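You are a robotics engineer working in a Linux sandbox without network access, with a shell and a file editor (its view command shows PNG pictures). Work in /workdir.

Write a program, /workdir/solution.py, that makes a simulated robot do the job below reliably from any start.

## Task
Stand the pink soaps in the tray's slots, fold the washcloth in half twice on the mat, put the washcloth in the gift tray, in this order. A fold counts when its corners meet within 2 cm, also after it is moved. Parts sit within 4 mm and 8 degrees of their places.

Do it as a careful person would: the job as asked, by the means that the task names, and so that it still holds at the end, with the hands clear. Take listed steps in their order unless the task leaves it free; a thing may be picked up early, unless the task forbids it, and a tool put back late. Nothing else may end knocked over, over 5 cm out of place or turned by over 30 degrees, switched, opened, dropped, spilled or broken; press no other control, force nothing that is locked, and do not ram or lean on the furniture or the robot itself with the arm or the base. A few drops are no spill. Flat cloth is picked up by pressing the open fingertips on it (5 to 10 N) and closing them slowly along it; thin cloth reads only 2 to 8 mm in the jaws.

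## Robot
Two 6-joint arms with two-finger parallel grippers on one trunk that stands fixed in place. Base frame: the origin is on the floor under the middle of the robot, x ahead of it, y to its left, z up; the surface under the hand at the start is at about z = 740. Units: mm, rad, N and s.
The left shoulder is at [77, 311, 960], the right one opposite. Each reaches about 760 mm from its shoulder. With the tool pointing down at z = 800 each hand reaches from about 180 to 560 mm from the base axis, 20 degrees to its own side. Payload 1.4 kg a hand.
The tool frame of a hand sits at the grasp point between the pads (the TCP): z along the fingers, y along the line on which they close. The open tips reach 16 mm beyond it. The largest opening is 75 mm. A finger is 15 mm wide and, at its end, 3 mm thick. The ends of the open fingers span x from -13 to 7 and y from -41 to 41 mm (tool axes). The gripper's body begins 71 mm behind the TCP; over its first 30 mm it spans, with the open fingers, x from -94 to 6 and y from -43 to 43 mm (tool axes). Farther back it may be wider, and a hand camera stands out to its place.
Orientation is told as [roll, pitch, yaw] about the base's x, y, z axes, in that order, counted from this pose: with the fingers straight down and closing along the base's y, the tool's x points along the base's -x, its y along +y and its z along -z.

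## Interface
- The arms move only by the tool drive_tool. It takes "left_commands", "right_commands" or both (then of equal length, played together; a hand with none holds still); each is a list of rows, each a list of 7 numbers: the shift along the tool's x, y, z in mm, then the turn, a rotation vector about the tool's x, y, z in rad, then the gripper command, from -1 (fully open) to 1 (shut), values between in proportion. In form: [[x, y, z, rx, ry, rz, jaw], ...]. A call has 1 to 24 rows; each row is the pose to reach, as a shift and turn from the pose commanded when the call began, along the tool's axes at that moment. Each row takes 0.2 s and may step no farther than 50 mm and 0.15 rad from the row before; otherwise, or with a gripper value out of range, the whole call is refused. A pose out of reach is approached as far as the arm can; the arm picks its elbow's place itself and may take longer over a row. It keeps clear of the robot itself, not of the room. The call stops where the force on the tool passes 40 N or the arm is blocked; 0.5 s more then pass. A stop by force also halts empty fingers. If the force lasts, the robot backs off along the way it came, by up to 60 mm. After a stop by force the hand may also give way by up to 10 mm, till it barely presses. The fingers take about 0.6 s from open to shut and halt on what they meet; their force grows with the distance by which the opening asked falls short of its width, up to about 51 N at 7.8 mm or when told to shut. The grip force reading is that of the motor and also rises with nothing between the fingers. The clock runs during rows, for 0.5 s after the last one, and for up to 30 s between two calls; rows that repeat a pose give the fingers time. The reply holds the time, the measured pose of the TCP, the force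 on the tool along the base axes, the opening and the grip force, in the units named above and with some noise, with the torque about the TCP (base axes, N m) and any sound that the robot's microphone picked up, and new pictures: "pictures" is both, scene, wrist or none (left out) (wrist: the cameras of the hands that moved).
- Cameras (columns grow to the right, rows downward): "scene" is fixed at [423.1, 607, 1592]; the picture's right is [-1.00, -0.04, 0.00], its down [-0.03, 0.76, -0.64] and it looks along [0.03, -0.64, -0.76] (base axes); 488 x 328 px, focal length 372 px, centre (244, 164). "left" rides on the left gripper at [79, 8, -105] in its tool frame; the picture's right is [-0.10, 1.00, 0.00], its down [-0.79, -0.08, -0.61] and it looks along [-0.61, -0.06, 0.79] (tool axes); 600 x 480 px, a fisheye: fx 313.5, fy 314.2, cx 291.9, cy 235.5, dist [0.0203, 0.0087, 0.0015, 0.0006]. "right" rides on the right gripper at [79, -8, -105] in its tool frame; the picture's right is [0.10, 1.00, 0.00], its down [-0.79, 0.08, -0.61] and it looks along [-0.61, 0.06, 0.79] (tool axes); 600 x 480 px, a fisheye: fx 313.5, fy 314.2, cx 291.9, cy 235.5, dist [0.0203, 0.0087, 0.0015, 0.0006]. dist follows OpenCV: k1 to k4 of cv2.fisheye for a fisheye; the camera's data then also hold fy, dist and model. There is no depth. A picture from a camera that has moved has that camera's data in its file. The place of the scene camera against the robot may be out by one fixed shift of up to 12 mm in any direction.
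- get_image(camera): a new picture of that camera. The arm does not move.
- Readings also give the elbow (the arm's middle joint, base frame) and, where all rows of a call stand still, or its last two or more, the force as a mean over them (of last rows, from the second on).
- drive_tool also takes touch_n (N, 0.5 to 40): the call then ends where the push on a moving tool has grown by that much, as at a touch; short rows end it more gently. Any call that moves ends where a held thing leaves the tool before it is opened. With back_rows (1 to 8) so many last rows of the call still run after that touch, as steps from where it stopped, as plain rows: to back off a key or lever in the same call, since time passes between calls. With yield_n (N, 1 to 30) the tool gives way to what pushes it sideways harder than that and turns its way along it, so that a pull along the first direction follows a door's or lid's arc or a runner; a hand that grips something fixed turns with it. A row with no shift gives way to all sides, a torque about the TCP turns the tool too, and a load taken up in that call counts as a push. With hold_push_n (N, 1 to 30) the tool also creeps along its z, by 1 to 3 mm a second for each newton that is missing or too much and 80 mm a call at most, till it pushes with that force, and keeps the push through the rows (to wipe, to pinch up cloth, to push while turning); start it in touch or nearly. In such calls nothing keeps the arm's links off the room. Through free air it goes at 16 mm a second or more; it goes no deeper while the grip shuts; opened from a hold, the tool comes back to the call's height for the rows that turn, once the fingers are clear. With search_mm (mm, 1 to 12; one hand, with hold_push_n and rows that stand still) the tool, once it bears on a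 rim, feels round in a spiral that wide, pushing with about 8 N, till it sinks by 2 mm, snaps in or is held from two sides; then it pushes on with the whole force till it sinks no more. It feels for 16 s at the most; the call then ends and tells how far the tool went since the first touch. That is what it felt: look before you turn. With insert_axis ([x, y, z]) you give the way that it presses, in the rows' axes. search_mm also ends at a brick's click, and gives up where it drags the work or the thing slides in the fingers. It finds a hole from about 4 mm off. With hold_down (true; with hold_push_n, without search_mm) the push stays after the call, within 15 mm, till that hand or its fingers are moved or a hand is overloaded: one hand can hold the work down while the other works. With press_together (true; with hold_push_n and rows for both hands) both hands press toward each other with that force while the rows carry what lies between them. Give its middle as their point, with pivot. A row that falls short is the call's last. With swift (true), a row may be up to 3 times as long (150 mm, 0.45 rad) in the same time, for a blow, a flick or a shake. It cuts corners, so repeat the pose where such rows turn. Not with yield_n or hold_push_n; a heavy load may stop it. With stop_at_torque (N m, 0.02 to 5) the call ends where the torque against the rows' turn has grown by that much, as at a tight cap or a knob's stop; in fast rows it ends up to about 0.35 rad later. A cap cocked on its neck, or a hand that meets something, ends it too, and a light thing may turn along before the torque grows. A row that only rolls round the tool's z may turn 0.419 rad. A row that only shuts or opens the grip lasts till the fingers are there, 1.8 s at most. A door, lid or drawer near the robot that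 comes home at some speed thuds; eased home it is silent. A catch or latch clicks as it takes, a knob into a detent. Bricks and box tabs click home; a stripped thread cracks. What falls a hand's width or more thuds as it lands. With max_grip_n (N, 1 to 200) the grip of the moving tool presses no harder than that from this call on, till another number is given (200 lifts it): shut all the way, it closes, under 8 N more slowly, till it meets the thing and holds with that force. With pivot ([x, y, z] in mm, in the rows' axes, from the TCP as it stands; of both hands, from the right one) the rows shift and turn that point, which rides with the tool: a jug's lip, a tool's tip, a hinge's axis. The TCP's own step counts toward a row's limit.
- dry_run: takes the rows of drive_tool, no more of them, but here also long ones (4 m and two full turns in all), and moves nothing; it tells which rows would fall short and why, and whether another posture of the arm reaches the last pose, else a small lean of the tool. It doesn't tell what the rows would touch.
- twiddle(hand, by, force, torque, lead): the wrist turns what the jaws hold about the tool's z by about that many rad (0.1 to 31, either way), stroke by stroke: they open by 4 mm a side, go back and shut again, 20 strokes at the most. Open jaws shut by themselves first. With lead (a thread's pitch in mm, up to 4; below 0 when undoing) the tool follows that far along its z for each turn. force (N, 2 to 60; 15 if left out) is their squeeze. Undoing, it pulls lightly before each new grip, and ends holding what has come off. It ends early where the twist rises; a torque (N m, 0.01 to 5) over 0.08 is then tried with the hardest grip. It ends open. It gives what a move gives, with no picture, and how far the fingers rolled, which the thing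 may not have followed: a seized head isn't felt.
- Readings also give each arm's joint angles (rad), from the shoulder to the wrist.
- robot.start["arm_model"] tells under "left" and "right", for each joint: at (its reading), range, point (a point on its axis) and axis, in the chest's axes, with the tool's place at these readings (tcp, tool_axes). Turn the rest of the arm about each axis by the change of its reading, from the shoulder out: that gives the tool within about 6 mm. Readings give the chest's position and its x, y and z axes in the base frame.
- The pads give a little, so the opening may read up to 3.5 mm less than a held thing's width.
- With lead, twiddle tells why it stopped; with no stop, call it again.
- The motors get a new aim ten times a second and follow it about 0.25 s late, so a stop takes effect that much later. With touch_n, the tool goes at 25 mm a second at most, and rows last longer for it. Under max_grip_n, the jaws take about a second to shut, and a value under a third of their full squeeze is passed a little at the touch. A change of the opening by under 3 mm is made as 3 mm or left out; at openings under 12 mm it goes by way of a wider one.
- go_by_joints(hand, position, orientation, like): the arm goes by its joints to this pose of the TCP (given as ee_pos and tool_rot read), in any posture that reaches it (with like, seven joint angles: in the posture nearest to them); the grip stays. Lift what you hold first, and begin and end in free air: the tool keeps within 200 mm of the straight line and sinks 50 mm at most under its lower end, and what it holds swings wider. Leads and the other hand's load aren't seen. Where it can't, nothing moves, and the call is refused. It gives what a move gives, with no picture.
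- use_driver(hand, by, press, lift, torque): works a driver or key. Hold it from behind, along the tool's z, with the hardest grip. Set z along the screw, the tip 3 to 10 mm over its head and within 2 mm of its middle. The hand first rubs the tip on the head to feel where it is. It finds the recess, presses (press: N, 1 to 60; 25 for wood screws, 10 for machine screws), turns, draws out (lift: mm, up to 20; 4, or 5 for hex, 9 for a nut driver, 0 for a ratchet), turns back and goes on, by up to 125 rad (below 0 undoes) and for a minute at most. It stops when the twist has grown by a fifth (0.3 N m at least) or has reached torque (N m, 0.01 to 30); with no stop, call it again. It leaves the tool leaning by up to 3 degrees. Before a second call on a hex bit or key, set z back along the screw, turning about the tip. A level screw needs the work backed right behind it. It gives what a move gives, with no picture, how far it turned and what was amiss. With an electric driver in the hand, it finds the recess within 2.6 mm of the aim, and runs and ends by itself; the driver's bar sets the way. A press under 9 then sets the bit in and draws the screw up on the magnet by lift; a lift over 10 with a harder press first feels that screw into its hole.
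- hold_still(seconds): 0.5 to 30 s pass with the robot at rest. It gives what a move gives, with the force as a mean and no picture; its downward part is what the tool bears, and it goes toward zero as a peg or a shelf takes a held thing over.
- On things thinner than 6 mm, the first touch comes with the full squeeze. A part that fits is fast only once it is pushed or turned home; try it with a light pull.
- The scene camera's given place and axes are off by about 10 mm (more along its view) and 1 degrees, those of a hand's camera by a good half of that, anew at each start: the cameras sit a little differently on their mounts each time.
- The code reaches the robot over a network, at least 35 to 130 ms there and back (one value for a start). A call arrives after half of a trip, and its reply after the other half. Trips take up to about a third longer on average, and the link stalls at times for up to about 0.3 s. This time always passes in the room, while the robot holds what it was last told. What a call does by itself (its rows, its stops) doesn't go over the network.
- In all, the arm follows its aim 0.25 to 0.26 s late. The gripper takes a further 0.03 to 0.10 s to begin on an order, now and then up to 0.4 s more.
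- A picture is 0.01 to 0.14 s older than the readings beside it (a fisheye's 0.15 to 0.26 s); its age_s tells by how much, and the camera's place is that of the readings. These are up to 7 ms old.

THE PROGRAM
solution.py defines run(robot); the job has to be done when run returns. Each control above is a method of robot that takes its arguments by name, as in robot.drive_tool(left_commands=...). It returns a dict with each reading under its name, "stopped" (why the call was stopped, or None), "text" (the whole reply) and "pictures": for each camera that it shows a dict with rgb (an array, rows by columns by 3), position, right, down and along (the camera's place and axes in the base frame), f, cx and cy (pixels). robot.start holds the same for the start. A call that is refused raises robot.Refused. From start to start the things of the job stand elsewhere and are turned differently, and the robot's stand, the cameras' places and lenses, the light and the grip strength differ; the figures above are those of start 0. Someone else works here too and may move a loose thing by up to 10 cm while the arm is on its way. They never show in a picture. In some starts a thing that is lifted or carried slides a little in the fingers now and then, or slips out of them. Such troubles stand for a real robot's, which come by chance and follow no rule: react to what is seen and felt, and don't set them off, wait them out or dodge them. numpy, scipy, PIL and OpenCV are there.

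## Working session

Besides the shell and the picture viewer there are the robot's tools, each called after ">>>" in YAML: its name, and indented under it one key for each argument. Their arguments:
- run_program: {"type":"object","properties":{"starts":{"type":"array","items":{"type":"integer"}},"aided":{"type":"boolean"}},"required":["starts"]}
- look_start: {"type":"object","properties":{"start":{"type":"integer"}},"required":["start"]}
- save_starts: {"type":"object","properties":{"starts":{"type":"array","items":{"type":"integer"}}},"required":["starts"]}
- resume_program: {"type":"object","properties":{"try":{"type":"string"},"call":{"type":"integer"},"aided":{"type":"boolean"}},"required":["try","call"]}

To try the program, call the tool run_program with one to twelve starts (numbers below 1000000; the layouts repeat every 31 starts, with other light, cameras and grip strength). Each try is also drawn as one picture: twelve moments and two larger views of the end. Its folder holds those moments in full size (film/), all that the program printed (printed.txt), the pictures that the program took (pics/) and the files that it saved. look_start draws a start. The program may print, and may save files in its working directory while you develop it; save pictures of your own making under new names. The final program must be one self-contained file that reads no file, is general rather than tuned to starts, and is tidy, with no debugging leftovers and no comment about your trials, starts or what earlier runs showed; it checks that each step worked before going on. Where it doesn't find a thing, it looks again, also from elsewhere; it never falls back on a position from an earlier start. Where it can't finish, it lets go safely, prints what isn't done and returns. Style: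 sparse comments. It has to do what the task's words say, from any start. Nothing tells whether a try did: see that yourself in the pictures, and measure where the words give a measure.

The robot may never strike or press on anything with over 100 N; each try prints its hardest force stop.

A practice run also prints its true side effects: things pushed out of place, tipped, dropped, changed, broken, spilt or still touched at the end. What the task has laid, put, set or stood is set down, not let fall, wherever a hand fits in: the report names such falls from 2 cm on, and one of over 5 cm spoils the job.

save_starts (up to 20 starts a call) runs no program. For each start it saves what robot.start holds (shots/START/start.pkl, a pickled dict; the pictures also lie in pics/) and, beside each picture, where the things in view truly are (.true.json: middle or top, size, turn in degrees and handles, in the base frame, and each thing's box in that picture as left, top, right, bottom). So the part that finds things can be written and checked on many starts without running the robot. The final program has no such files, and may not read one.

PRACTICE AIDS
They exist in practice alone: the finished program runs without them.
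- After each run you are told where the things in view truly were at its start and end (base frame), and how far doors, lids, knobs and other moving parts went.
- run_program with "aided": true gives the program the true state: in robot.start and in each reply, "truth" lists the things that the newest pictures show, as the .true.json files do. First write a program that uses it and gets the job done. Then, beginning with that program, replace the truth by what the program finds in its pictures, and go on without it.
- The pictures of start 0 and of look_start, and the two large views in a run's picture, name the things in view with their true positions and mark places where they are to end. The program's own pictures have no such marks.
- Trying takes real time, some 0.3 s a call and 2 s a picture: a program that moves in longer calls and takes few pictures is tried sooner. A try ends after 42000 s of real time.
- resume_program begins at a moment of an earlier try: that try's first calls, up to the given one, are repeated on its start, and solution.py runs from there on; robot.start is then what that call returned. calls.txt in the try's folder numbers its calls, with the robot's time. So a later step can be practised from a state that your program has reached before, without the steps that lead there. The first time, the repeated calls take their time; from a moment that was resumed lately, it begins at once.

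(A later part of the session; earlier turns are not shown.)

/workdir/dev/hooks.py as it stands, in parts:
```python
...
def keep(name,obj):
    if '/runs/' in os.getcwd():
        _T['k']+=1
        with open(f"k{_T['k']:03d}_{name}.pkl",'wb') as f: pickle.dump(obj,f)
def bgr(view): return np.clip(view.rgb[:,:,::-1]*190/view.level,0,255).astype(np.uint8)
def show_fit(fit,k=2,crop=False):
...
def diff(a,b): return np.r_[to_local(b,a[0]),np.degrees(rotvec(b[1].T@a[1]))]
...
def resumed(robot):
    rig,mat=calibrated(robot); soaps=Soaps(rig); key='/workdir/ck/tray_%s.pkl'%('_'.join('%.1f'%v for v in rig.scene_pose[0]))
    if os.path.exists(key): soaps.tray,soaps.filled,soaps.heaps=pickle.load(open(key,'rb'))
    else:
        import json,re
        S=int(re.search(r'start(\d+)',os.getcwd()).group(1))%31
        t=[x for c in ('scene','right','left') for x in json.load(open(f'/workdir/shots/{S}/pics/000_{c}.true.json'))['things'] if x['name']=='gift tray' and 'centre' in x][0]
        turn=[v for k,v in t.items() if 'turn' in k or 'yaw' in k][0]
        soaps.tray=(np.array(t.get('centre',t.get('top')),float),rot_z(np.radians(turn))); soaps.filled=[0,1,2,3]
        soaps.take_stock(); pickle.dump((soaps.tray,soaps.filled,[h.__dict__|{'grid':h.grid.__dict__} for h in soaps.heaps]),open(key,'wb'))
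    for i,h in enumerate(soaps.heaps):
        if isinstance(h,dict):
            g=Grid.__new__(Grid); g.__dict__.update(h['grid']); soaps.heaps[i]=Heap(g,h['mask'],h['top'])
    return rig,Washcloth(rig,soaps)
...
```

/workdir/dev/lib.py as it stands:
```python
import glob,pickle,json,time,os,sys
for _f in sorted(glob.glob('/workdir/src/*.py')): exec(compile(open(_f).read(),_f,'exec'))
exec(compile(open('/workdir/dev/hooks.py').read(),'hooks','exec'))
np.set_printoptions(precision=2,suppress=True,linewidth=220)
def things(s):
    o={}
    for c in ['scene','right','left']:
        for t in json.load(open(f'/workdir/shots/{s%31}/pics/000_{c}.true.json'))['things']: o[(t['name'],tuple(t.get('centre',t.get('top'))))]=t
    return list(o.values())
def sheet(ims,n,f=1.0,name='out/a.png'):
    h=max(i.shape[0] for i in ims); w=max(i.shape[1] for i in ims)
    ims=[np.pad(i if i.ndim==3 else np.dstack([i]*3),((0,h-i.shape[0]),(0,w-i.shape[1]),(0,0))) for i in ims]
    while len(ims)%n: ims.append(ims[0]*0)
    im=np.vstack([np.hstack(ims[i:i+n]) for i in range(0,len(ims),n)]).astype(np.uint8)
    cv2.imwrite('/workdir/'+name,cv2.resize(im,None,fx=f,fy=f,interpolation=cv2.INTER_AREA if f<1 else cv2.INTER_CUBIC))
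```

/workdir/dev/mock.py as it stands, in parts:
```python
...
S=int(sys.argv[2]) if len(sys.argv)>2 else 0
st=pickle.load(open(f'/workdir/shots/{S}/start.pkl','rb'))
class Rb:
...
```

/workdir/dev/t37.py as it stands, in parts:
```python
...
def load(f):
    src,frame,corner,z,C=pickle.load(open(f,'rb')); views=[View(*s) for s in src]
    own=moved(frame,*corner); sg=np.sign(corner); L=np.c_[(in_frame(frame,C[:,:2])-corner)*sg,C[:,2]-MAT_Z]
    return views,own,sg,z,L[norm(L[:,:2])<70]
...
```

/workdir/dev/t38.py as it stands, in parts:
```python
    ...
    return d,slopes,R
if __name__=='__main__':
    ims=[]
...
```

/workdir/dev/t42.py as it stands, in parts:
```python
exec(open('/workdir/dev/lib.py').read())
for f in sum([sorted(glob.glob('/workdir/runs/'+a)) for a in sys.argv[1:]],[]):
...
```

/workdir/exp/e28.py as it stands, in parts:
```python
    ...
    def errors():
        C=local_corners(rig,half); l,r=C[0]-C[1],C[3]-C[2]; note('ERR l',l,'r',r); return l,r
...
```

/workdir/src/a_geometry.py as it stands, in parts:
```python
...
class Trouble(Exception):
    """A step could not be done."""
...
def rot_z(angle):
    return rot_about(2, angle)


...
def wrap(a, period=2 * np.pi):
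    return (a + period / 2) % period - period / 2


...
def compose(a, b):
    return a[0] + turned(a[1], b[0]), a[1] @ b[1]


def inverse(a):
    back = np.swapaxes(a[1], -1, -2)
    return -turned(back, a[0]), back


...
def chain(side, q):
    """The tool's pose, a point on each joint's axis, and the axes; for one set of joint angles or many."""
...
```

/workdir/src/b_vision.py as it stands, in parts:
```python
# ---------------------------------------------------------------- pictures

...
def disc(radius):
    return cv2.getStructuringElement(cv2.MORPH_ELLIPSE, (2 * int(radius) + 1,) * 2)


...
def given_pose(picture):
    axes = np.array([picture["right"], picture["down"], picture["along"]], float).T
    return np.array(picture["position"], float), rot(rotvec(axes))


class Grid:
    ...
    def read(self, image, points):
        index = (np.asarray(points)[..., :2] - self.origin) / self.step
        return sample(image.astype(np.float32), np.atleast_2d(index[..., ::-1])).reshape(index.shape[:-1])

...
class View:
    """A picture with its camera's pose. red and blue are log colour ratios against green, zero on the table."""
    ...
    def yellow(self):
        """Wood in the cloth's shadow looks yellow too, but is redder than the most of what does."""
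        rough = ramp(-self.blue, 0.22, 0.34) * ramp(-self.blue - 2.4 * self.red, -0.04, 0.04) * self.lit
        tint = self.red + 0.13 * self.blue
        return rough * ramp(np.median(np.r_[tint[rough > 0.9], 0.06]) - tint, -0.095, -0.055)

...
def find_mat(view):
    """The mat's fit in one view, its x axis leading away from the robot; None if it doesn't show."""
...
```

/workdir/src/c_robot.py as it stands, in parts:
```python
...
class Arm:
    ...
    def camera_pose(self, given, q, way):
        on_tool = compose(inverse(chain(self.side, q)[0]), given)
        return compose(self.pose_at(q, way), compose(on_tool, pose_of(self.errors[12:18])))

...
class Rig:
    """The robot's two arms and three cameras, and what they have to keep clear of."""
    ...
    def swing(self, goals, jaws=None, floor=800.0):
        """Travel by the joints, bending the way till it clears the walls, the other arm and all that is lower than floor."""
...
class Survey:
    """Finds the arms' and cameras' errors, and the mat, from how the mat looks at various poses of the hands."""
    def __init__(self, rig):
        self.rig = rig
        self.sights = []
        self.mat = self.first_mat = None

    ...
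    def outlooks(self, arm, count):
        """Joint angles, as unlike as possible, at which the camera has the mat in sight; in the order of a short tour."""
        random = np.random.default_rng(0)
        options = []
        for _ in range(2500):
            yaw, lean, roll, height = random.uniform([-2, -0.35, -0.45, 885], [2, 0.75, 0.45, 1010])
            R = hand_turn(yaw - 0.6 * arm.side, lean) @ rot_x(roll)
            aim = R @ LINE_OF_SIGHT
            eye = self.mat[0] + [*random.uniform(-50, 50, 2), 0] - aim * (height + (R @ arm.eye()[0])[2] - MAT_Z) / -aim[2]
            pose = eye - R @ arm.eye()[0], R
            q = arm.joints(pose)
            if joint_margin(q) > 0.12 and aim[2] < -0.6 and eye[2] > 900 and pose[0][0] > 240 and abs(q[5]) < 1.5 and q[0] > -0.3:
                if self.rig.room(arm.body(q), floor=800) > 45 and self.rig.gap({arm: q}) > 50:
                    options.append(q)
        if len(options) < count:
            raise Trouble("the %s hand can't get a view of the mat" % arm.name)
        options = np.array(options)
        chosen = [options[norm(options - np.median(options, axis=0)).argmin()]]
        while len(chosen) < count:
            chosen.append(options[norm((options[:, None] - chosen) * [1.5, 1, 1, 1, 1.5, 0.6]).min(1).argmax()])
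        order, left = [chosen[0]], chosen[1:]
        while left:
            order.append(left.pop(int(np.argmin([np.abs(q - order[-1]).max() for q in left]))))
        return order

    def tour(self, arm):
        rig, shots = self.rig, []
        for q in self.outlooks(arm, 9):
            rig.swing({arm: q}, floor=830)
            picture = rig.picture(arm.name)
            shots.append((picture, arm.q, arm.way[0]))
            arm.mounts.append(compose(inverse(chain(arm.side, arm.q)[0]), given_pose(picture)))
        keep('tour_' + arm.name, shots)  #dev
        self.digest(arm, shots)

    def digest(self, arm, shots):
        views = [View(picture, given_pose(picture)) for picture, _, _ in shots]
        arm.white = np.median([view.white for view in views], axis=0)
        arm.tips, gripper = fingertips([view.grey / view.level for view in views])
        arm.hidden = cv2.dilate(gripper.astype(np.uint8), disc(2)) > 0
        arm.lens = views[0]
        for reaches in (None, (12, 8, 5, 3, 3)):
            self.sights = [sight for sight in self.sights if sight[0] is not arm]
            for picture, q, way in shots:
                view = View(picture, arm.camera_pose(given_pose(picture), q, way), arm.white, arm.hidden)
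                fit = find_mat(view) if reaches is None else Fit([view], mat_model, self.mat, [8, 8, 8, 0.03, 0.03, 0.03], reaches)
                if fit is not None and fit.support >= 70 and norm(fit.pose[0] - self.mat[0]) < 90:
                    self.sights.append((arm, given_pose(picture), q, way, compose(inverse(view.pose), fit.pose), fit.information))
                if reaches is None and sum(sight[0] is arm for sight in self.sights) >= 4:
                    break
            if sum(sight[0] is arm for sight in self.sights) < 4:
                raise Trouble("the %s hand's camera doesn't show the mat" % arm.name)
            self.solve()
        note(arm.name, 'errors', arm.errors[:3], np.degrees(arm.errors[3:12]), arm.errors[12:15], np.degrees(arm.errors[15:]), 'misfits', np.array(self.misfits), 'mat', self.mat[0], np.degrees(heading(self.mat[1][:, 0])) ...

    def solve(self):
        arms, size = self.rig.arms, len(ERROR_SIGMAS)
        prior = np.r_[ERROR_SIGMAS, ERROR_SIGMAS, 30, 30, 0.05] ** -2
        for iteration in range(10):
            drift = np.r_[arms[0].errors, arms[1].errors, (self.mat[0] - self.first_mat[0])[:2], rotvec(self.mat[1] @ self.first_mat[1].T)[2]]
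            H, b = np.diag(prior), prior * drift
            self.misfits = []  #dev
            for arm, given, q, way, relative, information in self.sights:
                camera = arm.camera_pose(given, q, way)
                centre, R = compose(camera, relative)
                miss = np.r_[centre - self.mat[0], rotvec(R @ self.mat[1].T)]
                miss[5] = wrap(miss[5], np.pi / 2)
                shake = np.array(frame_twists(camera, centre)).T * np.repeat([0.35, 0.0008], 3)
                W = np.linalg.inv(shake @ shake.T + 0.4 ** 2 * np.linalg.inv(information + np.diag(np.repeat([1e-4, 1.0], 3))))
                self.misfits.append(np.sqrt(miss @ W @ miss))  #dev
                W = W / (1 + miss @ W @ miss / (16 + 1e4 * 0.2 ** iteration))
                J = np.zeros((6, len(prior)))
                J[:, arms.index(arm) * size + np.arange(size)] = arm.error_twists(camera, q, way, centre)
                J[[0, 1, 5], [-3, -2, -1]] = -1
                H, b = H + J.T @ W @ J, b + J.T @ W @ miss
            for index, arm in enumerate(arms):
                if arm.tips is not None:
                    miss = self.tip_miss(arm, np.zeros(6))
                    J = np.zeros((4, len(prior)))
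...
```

```bash
cd /workdir; sed -n '/^class Fit/,/^def soap_model/p' src/b_vision.py | head -190; ls runs/051_start1 | head -8; ls dev
```

```text
class Fit:
    """A model laid onto the edges in some views. The guess is trusted within sigmas along the given axes."""

    def __init__(self, views, model, guess, sigmas, reaches, axes=np.eye(3)):
        self.pose = guess
        turn = np.kron(np.eye(2), axes)
        prior = turn @ np.diag(np.asarray(sigmas, float) ** -2) @ turn.T
        layers = []
        for view in views:
            soap = soap_mask(view, norm(view.pose[0] - guess[0])) if model is soap_model else 0 * view.grey
            layers.append((view.rgb, np.dstack([view.grey / view.level, view.red, view.blue, soap]).astype(np.float32), view.open))
        for reach in reaches:
            rows, offsets = self.measure(views, layers, model, reach)
            drift = np.r_[self.pose[0] - guess[0], rotvec(self.pose[1] @ guess[1].T)]
            step = np.zeros(6)
            for scale in (reach, reach / 2, reach / 4, reach / 6, reach / 8):
                weights = 1 / (1 + ((offsets - rows @ step) / max(scale, 0.5)) ** 2) / max(reach / 3, 1) ** 2
                self.information = rows.T @ (rows * weights[:, None])
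                step = np.linalg.solve(self.information + prior, rows.T @ (weights * offsets) - prior @ drift)
            self.pose = self.pose[0] + step[:3], rot(step[3:]) @ self.pose[1]
        self.support = int((np.abs(offsets - rows @ step) < 1.0).sum())
        self.spread = np.sqrt(np.diag(np.linalg.inv(self.information + prior)))

    def measure(self, views, layers, model, reach):
        rows, offsets, self.in_sight = [], [], 0
        self.marks = []  #dev
        for view, layer in zip(views, layers):
            for points, along, out, test in model(to_local(self.pose, view.pose[0])):
                points, along, out = to_world(self.pose, points), along @ self.pose[1].T, out @ self.pose[1].T
                normal, offset, found, in_sight = trace_edges(view, layer, points, along, out, test, reach)
                pixels = view.project(points)
                slope = np.stack([((view.project(points + 0.1 * e) - pixels) * normal).sum(1) for e in np.eye(3)], 1) / 0.1
                rows.append(np.hstack([slope, np.cross(points - self.pose[0], slope)])[found])
                offsets.append(offset[found])
                self.in_sight += int(in_sight.sum())
                self.marks.append((view, pixels, pixels + offset[:, None] * normal, found))  #dev
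        return np.vstack(rows), np.concatenate(offsets)


# ---------------------------------------------------------------- finding things

WORK_AREA = ((470, -130), np.array([400, 640]))


def match_shape(grid, images, template, radius, turns):
    """The best score at each cell, and the turn that gives it. template(x, y) gives one weight map per image."""
    span = np.arange(-int(radius / grid.step), int(radius / grid.step) + 1) * grid.step
    X, Y = np.meshgrid(span, span, indexing="ij")
    best, best_turn = np.full(grid.shape, -np.inf), np.zeros(grid.shape)
    for turn in turns:
        c, s = np.cos(turn), np.sin(turn)
        weights = template(c * X + s * Y, c * Y - s * X)
        score = sum(cv2.filter2D(image.astype(np.float32), -1, weight.astype(np.float32), borderType=cv2.BORDER_CONSTANT)
                    for image, weight in zip(images, weights))
        best_turn[score > best] = turn
        best = np.maximum(best, score)
    return best, best_turn


def share(region):
    return region / max(region.sum(), 1)


def box_distance(x, y, half):
    return np.maximum(np.abs(x) - half[0], np.abs(y) - half[1])


def peaks(grid, score, turn, z, count, apart):
    score = score.copy()
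    for _ in range(count):
        index = np.unravel_index(score.argmax(), score.shape)
        yield score[index], (at_height(grid.place(index), z), rot_z(turn[index]))
        score[norm(grid.xy - grid.place(index)) < apart] = -np.inf


def find_mat(view):
    """The mat's fit in one view, its x axis leading away from the robot; None if it doesn't show."""
    grid = Grid(*WORK_AREA, 6)
    points = grid.points(MAT_Z)
    plain = view.look_up(view.plain() * view.open, points)
    shade = np.log(np.maximum(view.look_up(view.grey, points), 1) / view.level)
    teal = plain * ramp(-view.look_up(cv2.blur(view.red, (5, 5)), points), 0.015, 0.04) * ramp(shade, -1.6, -1.3)
    bright = plain * ramp(shade, -0.65, -0.3)

    def template(x, y):
        d = box_distance(x, y, [MAT_HALF] * 2)
        inner, outer = share((d < 0) & (d > -20)), share((d > 0) & (d < 20))
        return inner - outer, outer - inner, 2 * share(d < 0)

    score, turn = match_shape(grid, [teal, bright, view.look_up(view.yellow(), points)], template, 275, np.arange(0, np.pi / 2, 0.05))
    fits = []
    for _, (centre, R) in peaks(grid, score, turn, MAT_Z, 3, 50):
        guess = centre, rot_z(heading(centre) + wrap(heading(R[:, 0]) - heading(centre), np.pi / 2))
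        scale = view.focal[0] / norm(view.pose[0] - centre)
        reaches = [max(int(r * scale), 3) for r in (40, 28, 18, 10, 6, 3, 3)]
        fits.append(Fit([view], mat_model, guess, [30, 30, 25, 0.07, 0.07, 0.1], reaches))
    fit = max(fits, key=lambda f: f.support)
    return fit if fit.support >= 70 else None


def find_tray(views, before=None, filled=()):
    """The tray's fit in some views; None if it doesn't show. Filled slots hide which way round it is, so it keeps that."""
    grid = Grid(*WORK_AREA, 5)
    woods, darks, seen = [], [], []
    for view in views:
        wood, top = view.wood(), grid.points(TABLE_Z + TRAY_HEIGHT)
        covered = view.look_up(np.maximum(1 - view.lit * view.open, view.pink()), top)
        seen.append(view.look_up(np.ones_like(wood), top) * (1 - covered))
        woods.append(np.minimum(view.look_up(wood, top), view.look_up(np.maximum(wood, 1 - view.lit), grid.points(TABLE_Z + 3))))
        shade = np.log(view.look_up(view.grey, top) + 2)
        darks.append(ramp(cv2.morphologyEx(shade, cv2.MORPH_BLACKHAT, disc(4)), 0.1, 0.4) * view.look_up(np.maximum(wood, 1 - view.lit), top))
    total = np.maximum(sum(seen), 1)
    wood = sum(s * (2 * w - 1) for s, w in zip(seen, woods)) / total
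    dark = sum(s * d for s, d in zip(seen, darks)) / total

    def template(x, y):
        d = box_distance(x, y, TRAY_HALF)
        slots = np.any([box_distance(x - SLOT_X, y - slot, SLOT_HALF) < 0 for slot in SLOT_YS], axis=0)
        return share(d < 0) - 0.7 * share((d > 0) & (d < 25)), share(slots) - share((d < 0) & (x > 55) & ~slots)

    score, turn = match_shape(grid, [wood, dark], template, 200, np.arange(0, 2 * np.pi, 0.07))
    guesses = [compose(pose, (np.zeros(3), rot_z(flip))) for _, pose in peaks(grid, score, turn, TABLE_Z, 2, 80) for flip in (0, np.pi)]
    guesses = [guess for guess in guesses if not filled or guess[1][:, 0] @ before[1][:, 0] >= 0]
    model = functools.partial(tray_model, filled=filled)
    fit = max((Fit(views, model, guess, [15, 15, 3, 0.015, 0.015, 0.1], (8, 5, 4, 3, 3)) for guess in guesses), key=lambda f: f.support)
    return fit if fit.support >= max(100, 0.3 * fit.in_sight) else None


def hull(views, masks, points, least=1.5):
    """For each point, the share of the views that see it in which it lies on the mask."""
    seen = sum(view.look_up(view.open, points) for view in views)
    return sum(view.look_up(mask * view.open, points) for view, mask in zip(views, masks)) / np.maximum(seen, least)


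def without_holes(mask):
    filled = np.zeros(mask.shape, np.float32)
    for contour in cv2.findContours(cv2.morphologyEx(np.uint8(mask > 0.5), cv2.MORPH_CLOSE, disc(12)), cv2.RETR_EXTERNAL, cv2.CHAIN_APPROX_SIMPLE)[0]:
        cv2.fillConvexPoly(filled, cv2.convexHull(contour), 1)
    return filled


def find_heap(views, masks, top):
    grid = Grid(*WORK_AREA, 5)
    mask = (hull(views, masks, grid.points(TABLE_Z + 18), 1) > 0.6).astype(np.uint8)
    return Heap(grid, cv2.morphologyEx(mask, cv2.MORPH_OPEN, disc(2)) > 0, top)


def soap_cover(views, soap):
    """The share of a soap's body that shows as soap in the views."""
    points = to_world(soap, np.array(list(itertools.product((-0.8, -0.3, 0.3, 0.8), repeat=3))) * SOAP_HALF)[None]
    return hull(views, [soap_mask(view, norm(view.pose[0] - soap[0])) for view in views], points, 0.5).mean()


def fit_resting_soap(views, guess, slack, reaches):
    """The fit of a soap that stands or lies level; None unless the views bear it out."""
    fit = Fit(views, soap_model, guess, [slack, slack, 0.4, 0.002, 0.002, slack / 40], reaches)
    snap_fit('soap', fit, 70)  #dev
    fit.cover = soap_cover(views, fit.pose)
    return fit if fit.support >= max(25, 0.2 * fit.in_sight) and fit.cover > 0.7 else None


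class Pattern:
    """The stripes on a soap as one view shows them, by which it is followed in later ones."""

    def __init__(self, view, soap):
        faces = []
        for axis, sign in itertools.product(range(3), (-1, 1)):
            spans = [[sign * half] if i == axis else np.arange(-2 - half, half + 2.1) for i, half in enumerate(SOAP_HALF)]
            faces += [[*point, *sign * np.eye(3)[axis]] for point in itertools.product(*spans)]
        self.points, self.normals = np.hsplit(np.array(faces), 2)
        self.shades = view.look_up(view.pinkness(), to_world(soap, self.points))
        self.known = self.facing(view, soap) & view.sees(to_world(soap, self.points))

    def facing(self, view, soap):
        return (unit(to_local(soap, view.pose[0]) - self.points) * self.normals).sum(1) > 0.3

    def follow(self, view, guess, axes, turns=True, above=-np.inf):
        """The soap's pose, sought by shifts along some axes and turns about the second of them."""
        use = self.known & self.facing(view, guess) & (self.points[:, 2] > above)
        image, shades = view.pinkness(), unit(self.shades[use] - self.shades[use].mean())

        def poses(moves):
            return guess[0] + moves[..., :3] @ axes.T, axes @ rot_y(moves[..., 3] * turns / 50) @ axes.T @ guess[1]

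        def misses(moves):
            seen = view.look_up(image, carried(poses(moves), self.points[use]))
            return np.c_[unit(seen - seen.mean(1, keepdims=True)) - shades, 0.01 * moves]

        moves = np.array(list(itertools.product(np.arange(-15, 16, 1.5), [0], np.arange(-15, 19, 1.5), [0])))
        move = moves[norm(misses(moves)).argmin()]
calls.txt
d081_outline.jpg
d083_outline.jpg
d085_outline.jpg
d087_outline.jpg
d091_outline.jpg
d112_outline.jpg
d119_outline.jpg
base0.py
build.py
fit0.py
hooks.py
kin.py
l.sh
lay.py
lg.sh
lib.py
mock.py
mont.py
off.py
st.py
t1.py
t10.py
t11.py
t12.py
t13.py
t14.py
t15.py
t16.py
t17.py
t18.py
t2.py
t20.py
t21.py
t22.py
t23.py
t24.py
t25.py
t26.py
t27.py
t28.py
t29.py
t3.py
t30.py
t31.py
t32.py
t33.py
t34.py
t35.py
t36.py
t37.py
t38.py
t39.py
t4.py
t40.py
t41.py
t42.py
t43.py
t44.py
t5.py
t6.py
t7.py
t8.py
t9.py
vis0.py
```

```bash
cd /workdir; cat > dev/t45.py <<'E'
# re-run the survey's digest offline: run dir
exec(open('/workdir/dev/lib.py').read())
import re
def survey(run,show=False):
    S=int(re.search(r'start(\d+)',run).group(1))%31
    st=pickle.load(open(f'/workdir/shots/{S}/start.pkl','rb'))
    class Rb:
        start=st
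        def get_image(s,camera): return {'stopped':None,'text':'','pictures':st['pictures']}
    rig=Rig(Rb()); sv=Survey(rig); m=[t for t in things(S) if t['name']=='mat'][0]
    rig.mat=sv.mat=sv.first_mat=(np.array(m['top'],float)+[3,-3,0],rot_z(wrap(np.radians(m.get('turn_deg',m.get('turn',-90)))+np.pi/2+0.01)))
    ims=[]
    for arm in rig.arms:
        shots=sum([pickle.load(open(f,'rb')) for f in sorted(glob.glob(f'/workdir/runs/{run}/k*tour_{arm.name}.pkl'))],[])
        arm.mounts=[compose(inverse(chain(arm.side,q)[0]),given_pose(p)) for p,q,w in shots]
        sv.digest(arm,shots)
        if show==arm.name:
            for p,q,w in shots:
                v=View(p,arm.camera_pose(given_pose(p),q,w),arm.white,arm.hidden); f=find_mat(v)
                im=show_fit(f,1)[0] if f else bgr(v).copy(); cv2.putText(im,'%d/%d %s'%(f.support,f.in_sight,diff(f.pose,sv.mat).round()) if f else 'none',(5,20),0,0.6,(0,0,255),2); ims.append(im[:400])
    if ims: sheet(ims,3,0.8)
    return rig,sv
if __name__=='__main__': survey(sys.argv[1],sys.argv[2] if len(sys.argv)>2 else False)
E
python3 -c "
import json; print([t for t in json.load(open('/workdir/shots/4/pics/000_scene.true.json'))['things'] if t['name']=='mat'])"; python3 dev/t45.py 051_start1 right | tr -s ' '
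```

```text
[{'name': 'mat', 'top': [423.0, -338.0, 742.0], 'size': [340.0, 340.0], 'yaw': -135.0}]
left errors [ 2.02 -0.15 -2.71] [ 0.53 -0.66 0.04 -0.03 0.13 0.65 2.5 0.07 -0.74] [-0.71 5.16 10.89] [-0.06 0.53 0.45 -0.12] misfits [2.47 6.36 5.6 2.62 3.47 2.43 4.23 1.62 4.39] mat [378.41 10.72 742. ] -0.05
right errors [-3.54 -5.53 -0.91] [ 0.02 -0.04 -0.06 -0.04 -0.22 -0.09 -0.85 -1.65 -0.15] [-0.82 5.39 5.46] [0.58 0.24 0.08 0.03] misfits [ 2.49 6.33 5.59 2.63 3.46 2.46 4.22 1.64 4.36 18.45 34.62 1.24 14.61 54.78 4.01 1.35] mat [381.56 16.2 742. ] -0.03
```

View /workdir/out/a.png

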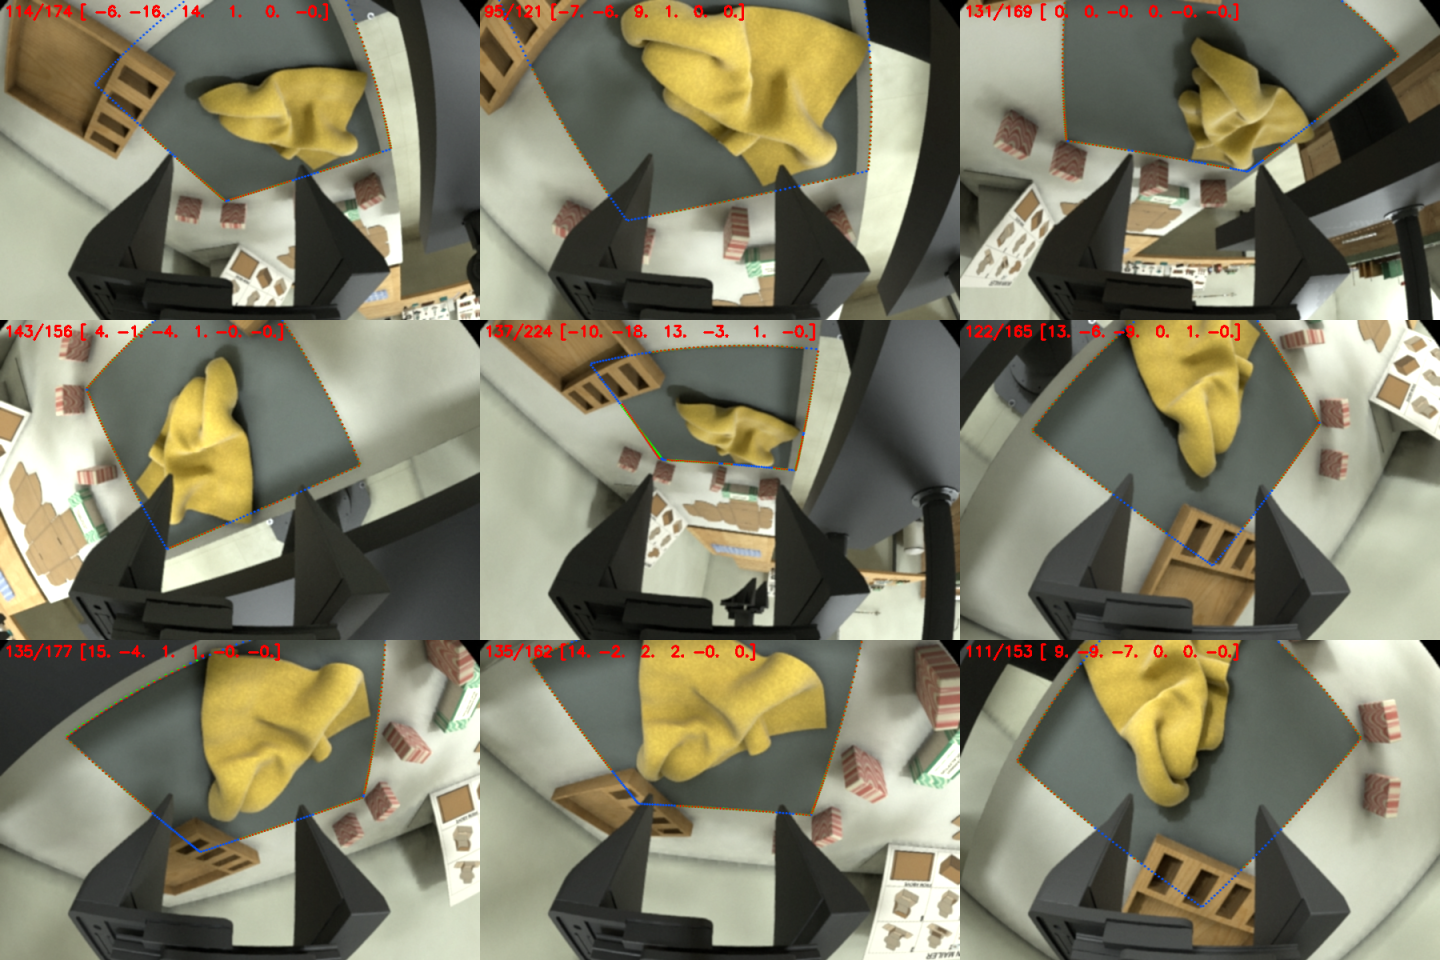

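```bash
cd /workdir; sed -n '/def plain/,/^class Fit/p' src/b_vision.py | head -150
```

```text
    def plain(self):
        return ramp(-np.abs(self.red + 0.02), -0.13, -0.08) * ramp(-np.abs(self.blue), -0.18, -0.12) * self.lit


# ---------------------------------------------------------------- fitting outlines

def outline(corners, step, inset=2.0):
    """Points along a closed outline, and its direction at each."""
    points, directions = [], []
    for a, b in zip(corners, np.roll(corners, -1, axis=0)):
        length = norm(b - a)
        along = np.linspace(inset, length - inset, max(int(length / step), 2))
        points.append(a + along[:, None] * (b - a) / length)
        directions.append(np.tile((b - a) / length, (len(along), 1)))
    return np.vstack(points), np.vstack(directions)


def level_outline(centre, half, step):
    """Points round a level rectangle, with the direction along it and the one out of it."""
    corners = np.array([[1, -1, 0], [1, 1, 0], [-1, 1, 0], [-1, -1, 0]]) * [half[0], half[1], 0] + centre
    points, along = outline(corners.astype(float), step, 2.5)
    return points, along, np.cross(along, UP)


def mat_model(eye):
    points, along, out = level_outline([0, 0, 0], [MAT_HALF] * 2, 6)
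    points[((eye - points) * out).sum(1) > 0, 2] -= 1.5
    return [(points, along, out, is_mat_edge)]


def tray_model(eye, filled=()):
    points, along, out = level_outline([0, 0, TRAY_HEIGHT], TRAY_HALF, 5)
    points[((eye - points) * out).sum(1) > 0, 2] = 0
    slots = [(*level_outline([SLOT_X, y, TRAY_HEIGHT], SLOT_HALF, 3), is_slot_edge) for i, y in enumerate(SLOT_YS) if i not in filled]
    return [(points, along, out, is_tray_edge)] + slots


def soap_model(eye):
    """The rounded edges between a face that is turned to the eye and one that is not."""
    edges = []
    for axis, a, b in itertools.product(range(3), (-1, 1), (-1, 1)):
        first, second, direction = np.roll(np.eye(3), -axis - 1, axis=0)
        middle = (a * first + b * second) * (SOAP_HALF - SOAP_ROUNDING)
        if (a * first @ (eye - middle) > 0) != (b * second @ (eye - middle) > 0):
            out = unit(np.cross(direction, eye - middle))
            out *= np.sign(out @ (a * first + b * second))
            span = np.arange(3 - SOAP_HALF[axis], SOAP_HALF[axis] - 2.9, 0.75 if axis == 1 else 1.2)[:, None]
            test = is_soap_end if axis == 1 and middle[2] > 0 else is_soap_edge
            edges.append((middle + SOAP_ROUNDING * out + span * direction, 0 * span + direction, 0 * span + out, test))
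    return edges


def is_mat_edge(inside, outside):
    ratio = np.log((outside.grey + 1e-3) / (inside.grey + 1e-3))
    return ((ratio > 0.2) & (ratio < 1.0) & (inside.grey > 0.22) & (np.abs(inside.red + 0.06) < 0.07)
            & (np.abs(inside.blue - 0.02) < 0.11) & (np.abs(outside.red) < 0.07) & (np.abs(outside.blue) < 0.12))


def is_wood(side):
    return (side.red > 0.12) & (side.blue < -0.9 * side.red) & (side.blue > -2.6 * side.red)


def is_tray_edge(inside, outside):
    return is_wood(inside) & (outside.red < 0.09) & (outside.blue > -0.17) & (outside.grey > 0.25)


def is_slot_edge(inside, outside):
    return is_wood(outside) & (inside.red > 0.08) & (inside.blue < -0.6 * inside.red) & (outside.grey > 1.12 * inside.grey)


def is_soap_end(inside, outside):
    """An edge that can't be the border of a pale stripe."""
    soapy = (inside.red > -0.03) & (inside.blue > -0.22) & (inside.grey > 0.15)
    apart = (outside.grey < 0.8 * inside.grey) | (outside.blue < -0.28)
    return soapy & apart & (outside.red + 0.8 * outside.blue < 0.08) & (outside.soap < 0.5)


def is_soap_edge(inside, outside):
    pink_inside, pink_outside = (side.red + 0.8 * side.blue for side in (inside, outside))
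    pink = (pink_inside > 0.07) & (inside.grey > 0.15) & (pink_outside < np.maximum(0.06, 0.4 * pink_inside))
    return (pink & (outside.soap < 0.5)) | ((inside.soap > 0.3) & is_soap_end(inside, outside))


class Shades:
    def __init__(self, values):
        self.grey, self.red, self.blue, self.soap = np.moveaxis(values, -1, 0)


def soap_mask(view, distance):
    """The soaps with their pale stripes filled in, as seen from that far."""
    radius = np.clip(5.5 * view.focal[0] / distance, 2, 16)
    return cv2.morphologyEx(view.pink(), cv2.MORPH_CLOSE, disc(radius))


def trace_edges(view, layers, points, along, out, test, reach):
    """For each model point: the outward normal in the picture, the edge's offset along it, whether one was found."""
    pixels = view.project(points)
    tangent = unit(view.project(points + 0.5 * along) - pixels)
    normal = tangent[:, ::-1] * [1, -1]
    normal *= np.sign(((view.project(points + 0.5 * out) - pixels) * normal).sum(1))[:, None]
    line = pixels[:, None] + np.arange(-reach - 4, reach + 5)[None, :, None] * normal[:, None]
    profile = [sum(sample(layer, line + s * tangent[:, None]) for s in (-1.2, 0, 1.2)) / 3 for layer in layers]
    colour, shades, clear = profile
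    slope = norm(colour[:, 4:-2] - colour[:, 2:-4])
    before, here, after = slope[:, :-2], slope[:, 1:-1], slope[:, 2:]
    good = (here >= before) & (here > after) & (here > 0.3 * norm(colour[:, 7:-1] - colour[:, 1:-7]))
    good &= test(Shades(shades[:, 1:-7]), Shades(shades[:, 7:-1])) & (np.minimum(clear[:, 1:-7], clear[:, 7:-1]) > 0.99)
    offsets = np.arange(-reach, reach + 1)
    merit = good * here * np.exp(-(offsets / reach) ** 2)
    best = (np.arange(len(points)), merit.argmax(1))
    a, b, c = before[best], here[best], after[best]
    offset = offsets[best[1]] + np.clip(0.5 * (a - c) / np.minimum(a - 2 * b + c, -1e-9), -0.5, 0.5)
    return normal, offset, merit[best] > 0, clear[:, reach + 4] > 0.99


class Fit:
```

```bash
cd /workdir; cat > dev/t46.py <<'E'
exec(open('/workdir/dev/t45.py').read().split("if __name__")[0])
note=lambda *a:None
for run in sorted({f.split('/')[-2] for f in glob.glob('/workdir/runs/*/k*tour_right.pkl')}):
    if run[:3]<'030': continue
    t=time.time()
    try:
        rig,sv=survey(run); m=np.array(sv.misfits); print(run,len(m),(m>10).sum(),'rms %.1f'%np.sqrt(np.mean(np.minimum(m,10)**2)),np.degrees(rig.right.errors[9:12]).round(1),rig.right.errors[12:15].round(1),'%.0fs'%(time.time()-t))
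    except Trouble as e: print(run,e)
E
sed -i "s/m.get('turn_deg',m.get('turn',-90))/m['yaw']/" dev/t45.py; python3 dev/t46.py
python3 - <<'E'
p='src/b_vision.py'; s=open(p).read()
s=s.replace('''(ratio < 1.0) & (inside.grey > 0.22) & (np.abs(inside.red + 0.06) < 0.07)
''','''(ratio < 1.2) & (inside.grey > 0.12) & (np.abs(inside.red + 0.06) < 0.07) & (inside.red < outside.red - 0.015)
''')
open(p,'w').write(s)
p='src/c_robot.py'; s=open(p).read()
s=s.replace('''                if reaches is None and sum(sight[0] is arm for sight in self.sights) >= 4:
                    break
''','')
open(p,'w').write(s)
E
echo; python3 dev/t46.py
```

```text
033_start12 18 1 rms 4.7 [-3.3  0.8 -0.3] [-0.3  2.7  3.3] 3s
033_start29 18 0 rms 3.3 [ 1.7 -1.1 -1.7] [-2.4 10.1  1.5] 3s
033_start4 18 1 rms 4.8 [-1.5 -0.6  0. ] [-4.2  0.9  6.8] 3s
033_start7 18 1 rms 5.0 [-2.7 -0.8  0.3] [ 1.4 -1.9  9.3] 3s
039_start1 17 1 rms 4.9 [-1.2 -2.5 -1.1] [-1.4  3.7 -5.1] 3s
039_start2 18 1 rms 3.9 [-0.7 -3.1 -4.1] [ 0.5 -1.6 -8.9] 3s
039_start3 18 0 rms 5.8 [0.9 0.9 0.8] [ 3.1  5.8 -0.1] 3s
039_start5 18 0 rms 4.4 [-1.3 -0.4  4. ] [ -5.    2.8 -23.4] 3s
051_start1 16 4 rms 5.9 [-0.8 -1.6 -0.1] [-0.8  5.4  5.5] 3s
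051_start29 18 0 rms 3.6 [ 1.8 -1.  -1.6] [-2.4 10.2  1.4] 3s
051_start3 18 1 rms 5.1 [1.2 1.  1.1] [3.1 4.9 0.5] 3s
051_start5 18 0 rms 4.5 [-0.9 -0.4  3.9] [ -5.1   2.3 -22.8] 3s

033_start12 18 1 rms 4.7 [-3.3  0.8 -0.3] [-0.3  2.7  3.3] 5s
033_start29 18 0 rms 3.3 [ 1.7 -1.1 -1.7] [-2.4 10.1  1.5] 5s
033_start4 18 1 rms 4.8 [-1.5 -0.6  0. ] [-4.2  0.9  6.8] 5s
033_start7 18 1 rms 5.0 [-2.7 -0.8  0.3] [ 1.4 -1.9  9.3] 5s
039_start1 18 0 rms 4.3 [-1.2 -2.5 -1. ] [-1.4  3.9 -5.6] 5s
039_start2 18 1 rms 3.9 [-0.7 -3.1 -4.1] [ 0.5 -1.6 -8.9] 5s
039_start3 18 0 rms 5.8 [0.9 0.9 0.8] [ 3.1  5.8 -0.1] 5s
039_start5 18 0 rms 4.4 [-1.3 -0.4  4. ] [ -5.    2.8 -23.4] 5s
051_start1 18 0 rms 4.0 [-1.4 -2.4 -1.2] [-1.3  3.7 -5.3] 5s
051_start29 18 0 rms 3.6 [ 1.8 -1.  -1.6] [-2.4 10.2  1.4] 5s
051_start3 18 1 rms 5.1 [1.2 1.  1. ] [3.1 4.9 0.5] 5s
051_start5 18 0 rms 4.5 [-0.9 -0.4  3.9] [ -5.1   2.3 -22.8] 5s
```

```bash
cd /workdir; python3 - <<'E'
p='src/c_robot.py'; s=open(p).read()
a=s.index("    def tour(self, arm):"); b=s.index("    def digest(")
s=s[:a]+'''    def tour(self, arm):
        """Look at the mat from more and more places, till enough of the sights agree."""
        rig, shots = self.rig, []
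        for count in (9, 6, 5):
            for q in self.outlooks(arm, count):
                rig.swing({arm: q}, floor=830)
                picture = rig.picture(arm.name)
                shots.append((picture, arm.q, arm.way[0]))
                arm.mounts.append(compose(inverse(chain(arm.side, arm.q)[0]), given_pose(picture)))
            keep('tour_' + arm.name, shots[-count:])  #dev
            self.digest(arm, shots)
            if sum(sight[0] is arm and misfit < 10 for sight, misfit in zip(self.sights, self.misfits)) >= 7:
                return
        raise Trouble("the %s hand's camera doesn't show the mat well enough" % arm.name)

'''+s[b:]
s=s.replace('''            if sum(sight[0] is arm for sight in self.sights) < 4:
                raise Trouble("the %s hand's camera doesn't show the mat" % arm.name)
''','')
s=s.replace('''            self.misfits = []  #dev
''','''            self.misfits = []
''').replace('''                self.misfits.append(np.sqrt(miss @ W @ miss))  #dev
''','''                self.misfits.append(np.sqrt(miss @ W @ miss))
''').replace("        self.sights = []\n","        self.sights, self.misfits = [], []\n")
s=s.replace('''        random = np.random.default_rng(0)
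        options = []''','''        random = np.random.default_rng(count)
        options = []''')
open(p,'w').write(s)
E
ls runs/051_start5 | grep cloth; ls runs/051_start3 | grep cloth; ls runs/051_start29 | grep cloth | head -8
```

```text
k031_cloth.pkl
k033_cloth.pkl
k035_cloth.pkl
k037_cloth.pkl
k041_cloth.pkl
k038_cloth.pkl
k040_cloth.pkl
k044_cloth.pkl
k036_cloth.pkl
k038_cloth.pkl
k040_cloth.pkl
k044_cloth.pkl
k048_cloth.pkl
k052_cloth.pkl
k078_cloth.pkl
k084_cloth.pkl
```

```bash
cd /workdir; cat > dev/t41.py <<'E'
# cloth views cropped about the cloth
exec(open('/workdir/dev/lib.py').read())
ims=[]
for f in sum([sorted(glob.glob('/workdir/runs/'+a)) for a in sys.argv[1:]],[]):
    d=pickle.load(open(f,'rb'))
    for s in d[0]:
        v=View(*s); y=cv2.morphologyEx(np.uint8(v.yellow()>0.5),cv2.MORPH_OPEN,disc(3)); r,c=np.nonzero(y)
        im=np.pad(bgr(v),((200,200),(200,200),(0,0))); r0,c0=(r.min()+r.max())//2+200,(c.min()+c.max())//2+200
        im=im[r0-130:r0+130,c0-140:c0+140].copy(); cv2.putText(im,f.split('/')[-2][4:]+f.split('/')[-1][:4],(2,12),0,0.45,(0,0,255),1); ims.append(im)
sheet(ims,6,1.0)
E
python3 dev/t41.py '051_start5/k037*' '051_start5/k041*' '051_start3/k040*' '051_start3/k044*' '051_start29/k040*' '051_start29/k044*' '051_start29/k048*' '051_start29/k052*'
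```

```text
(no output)
```

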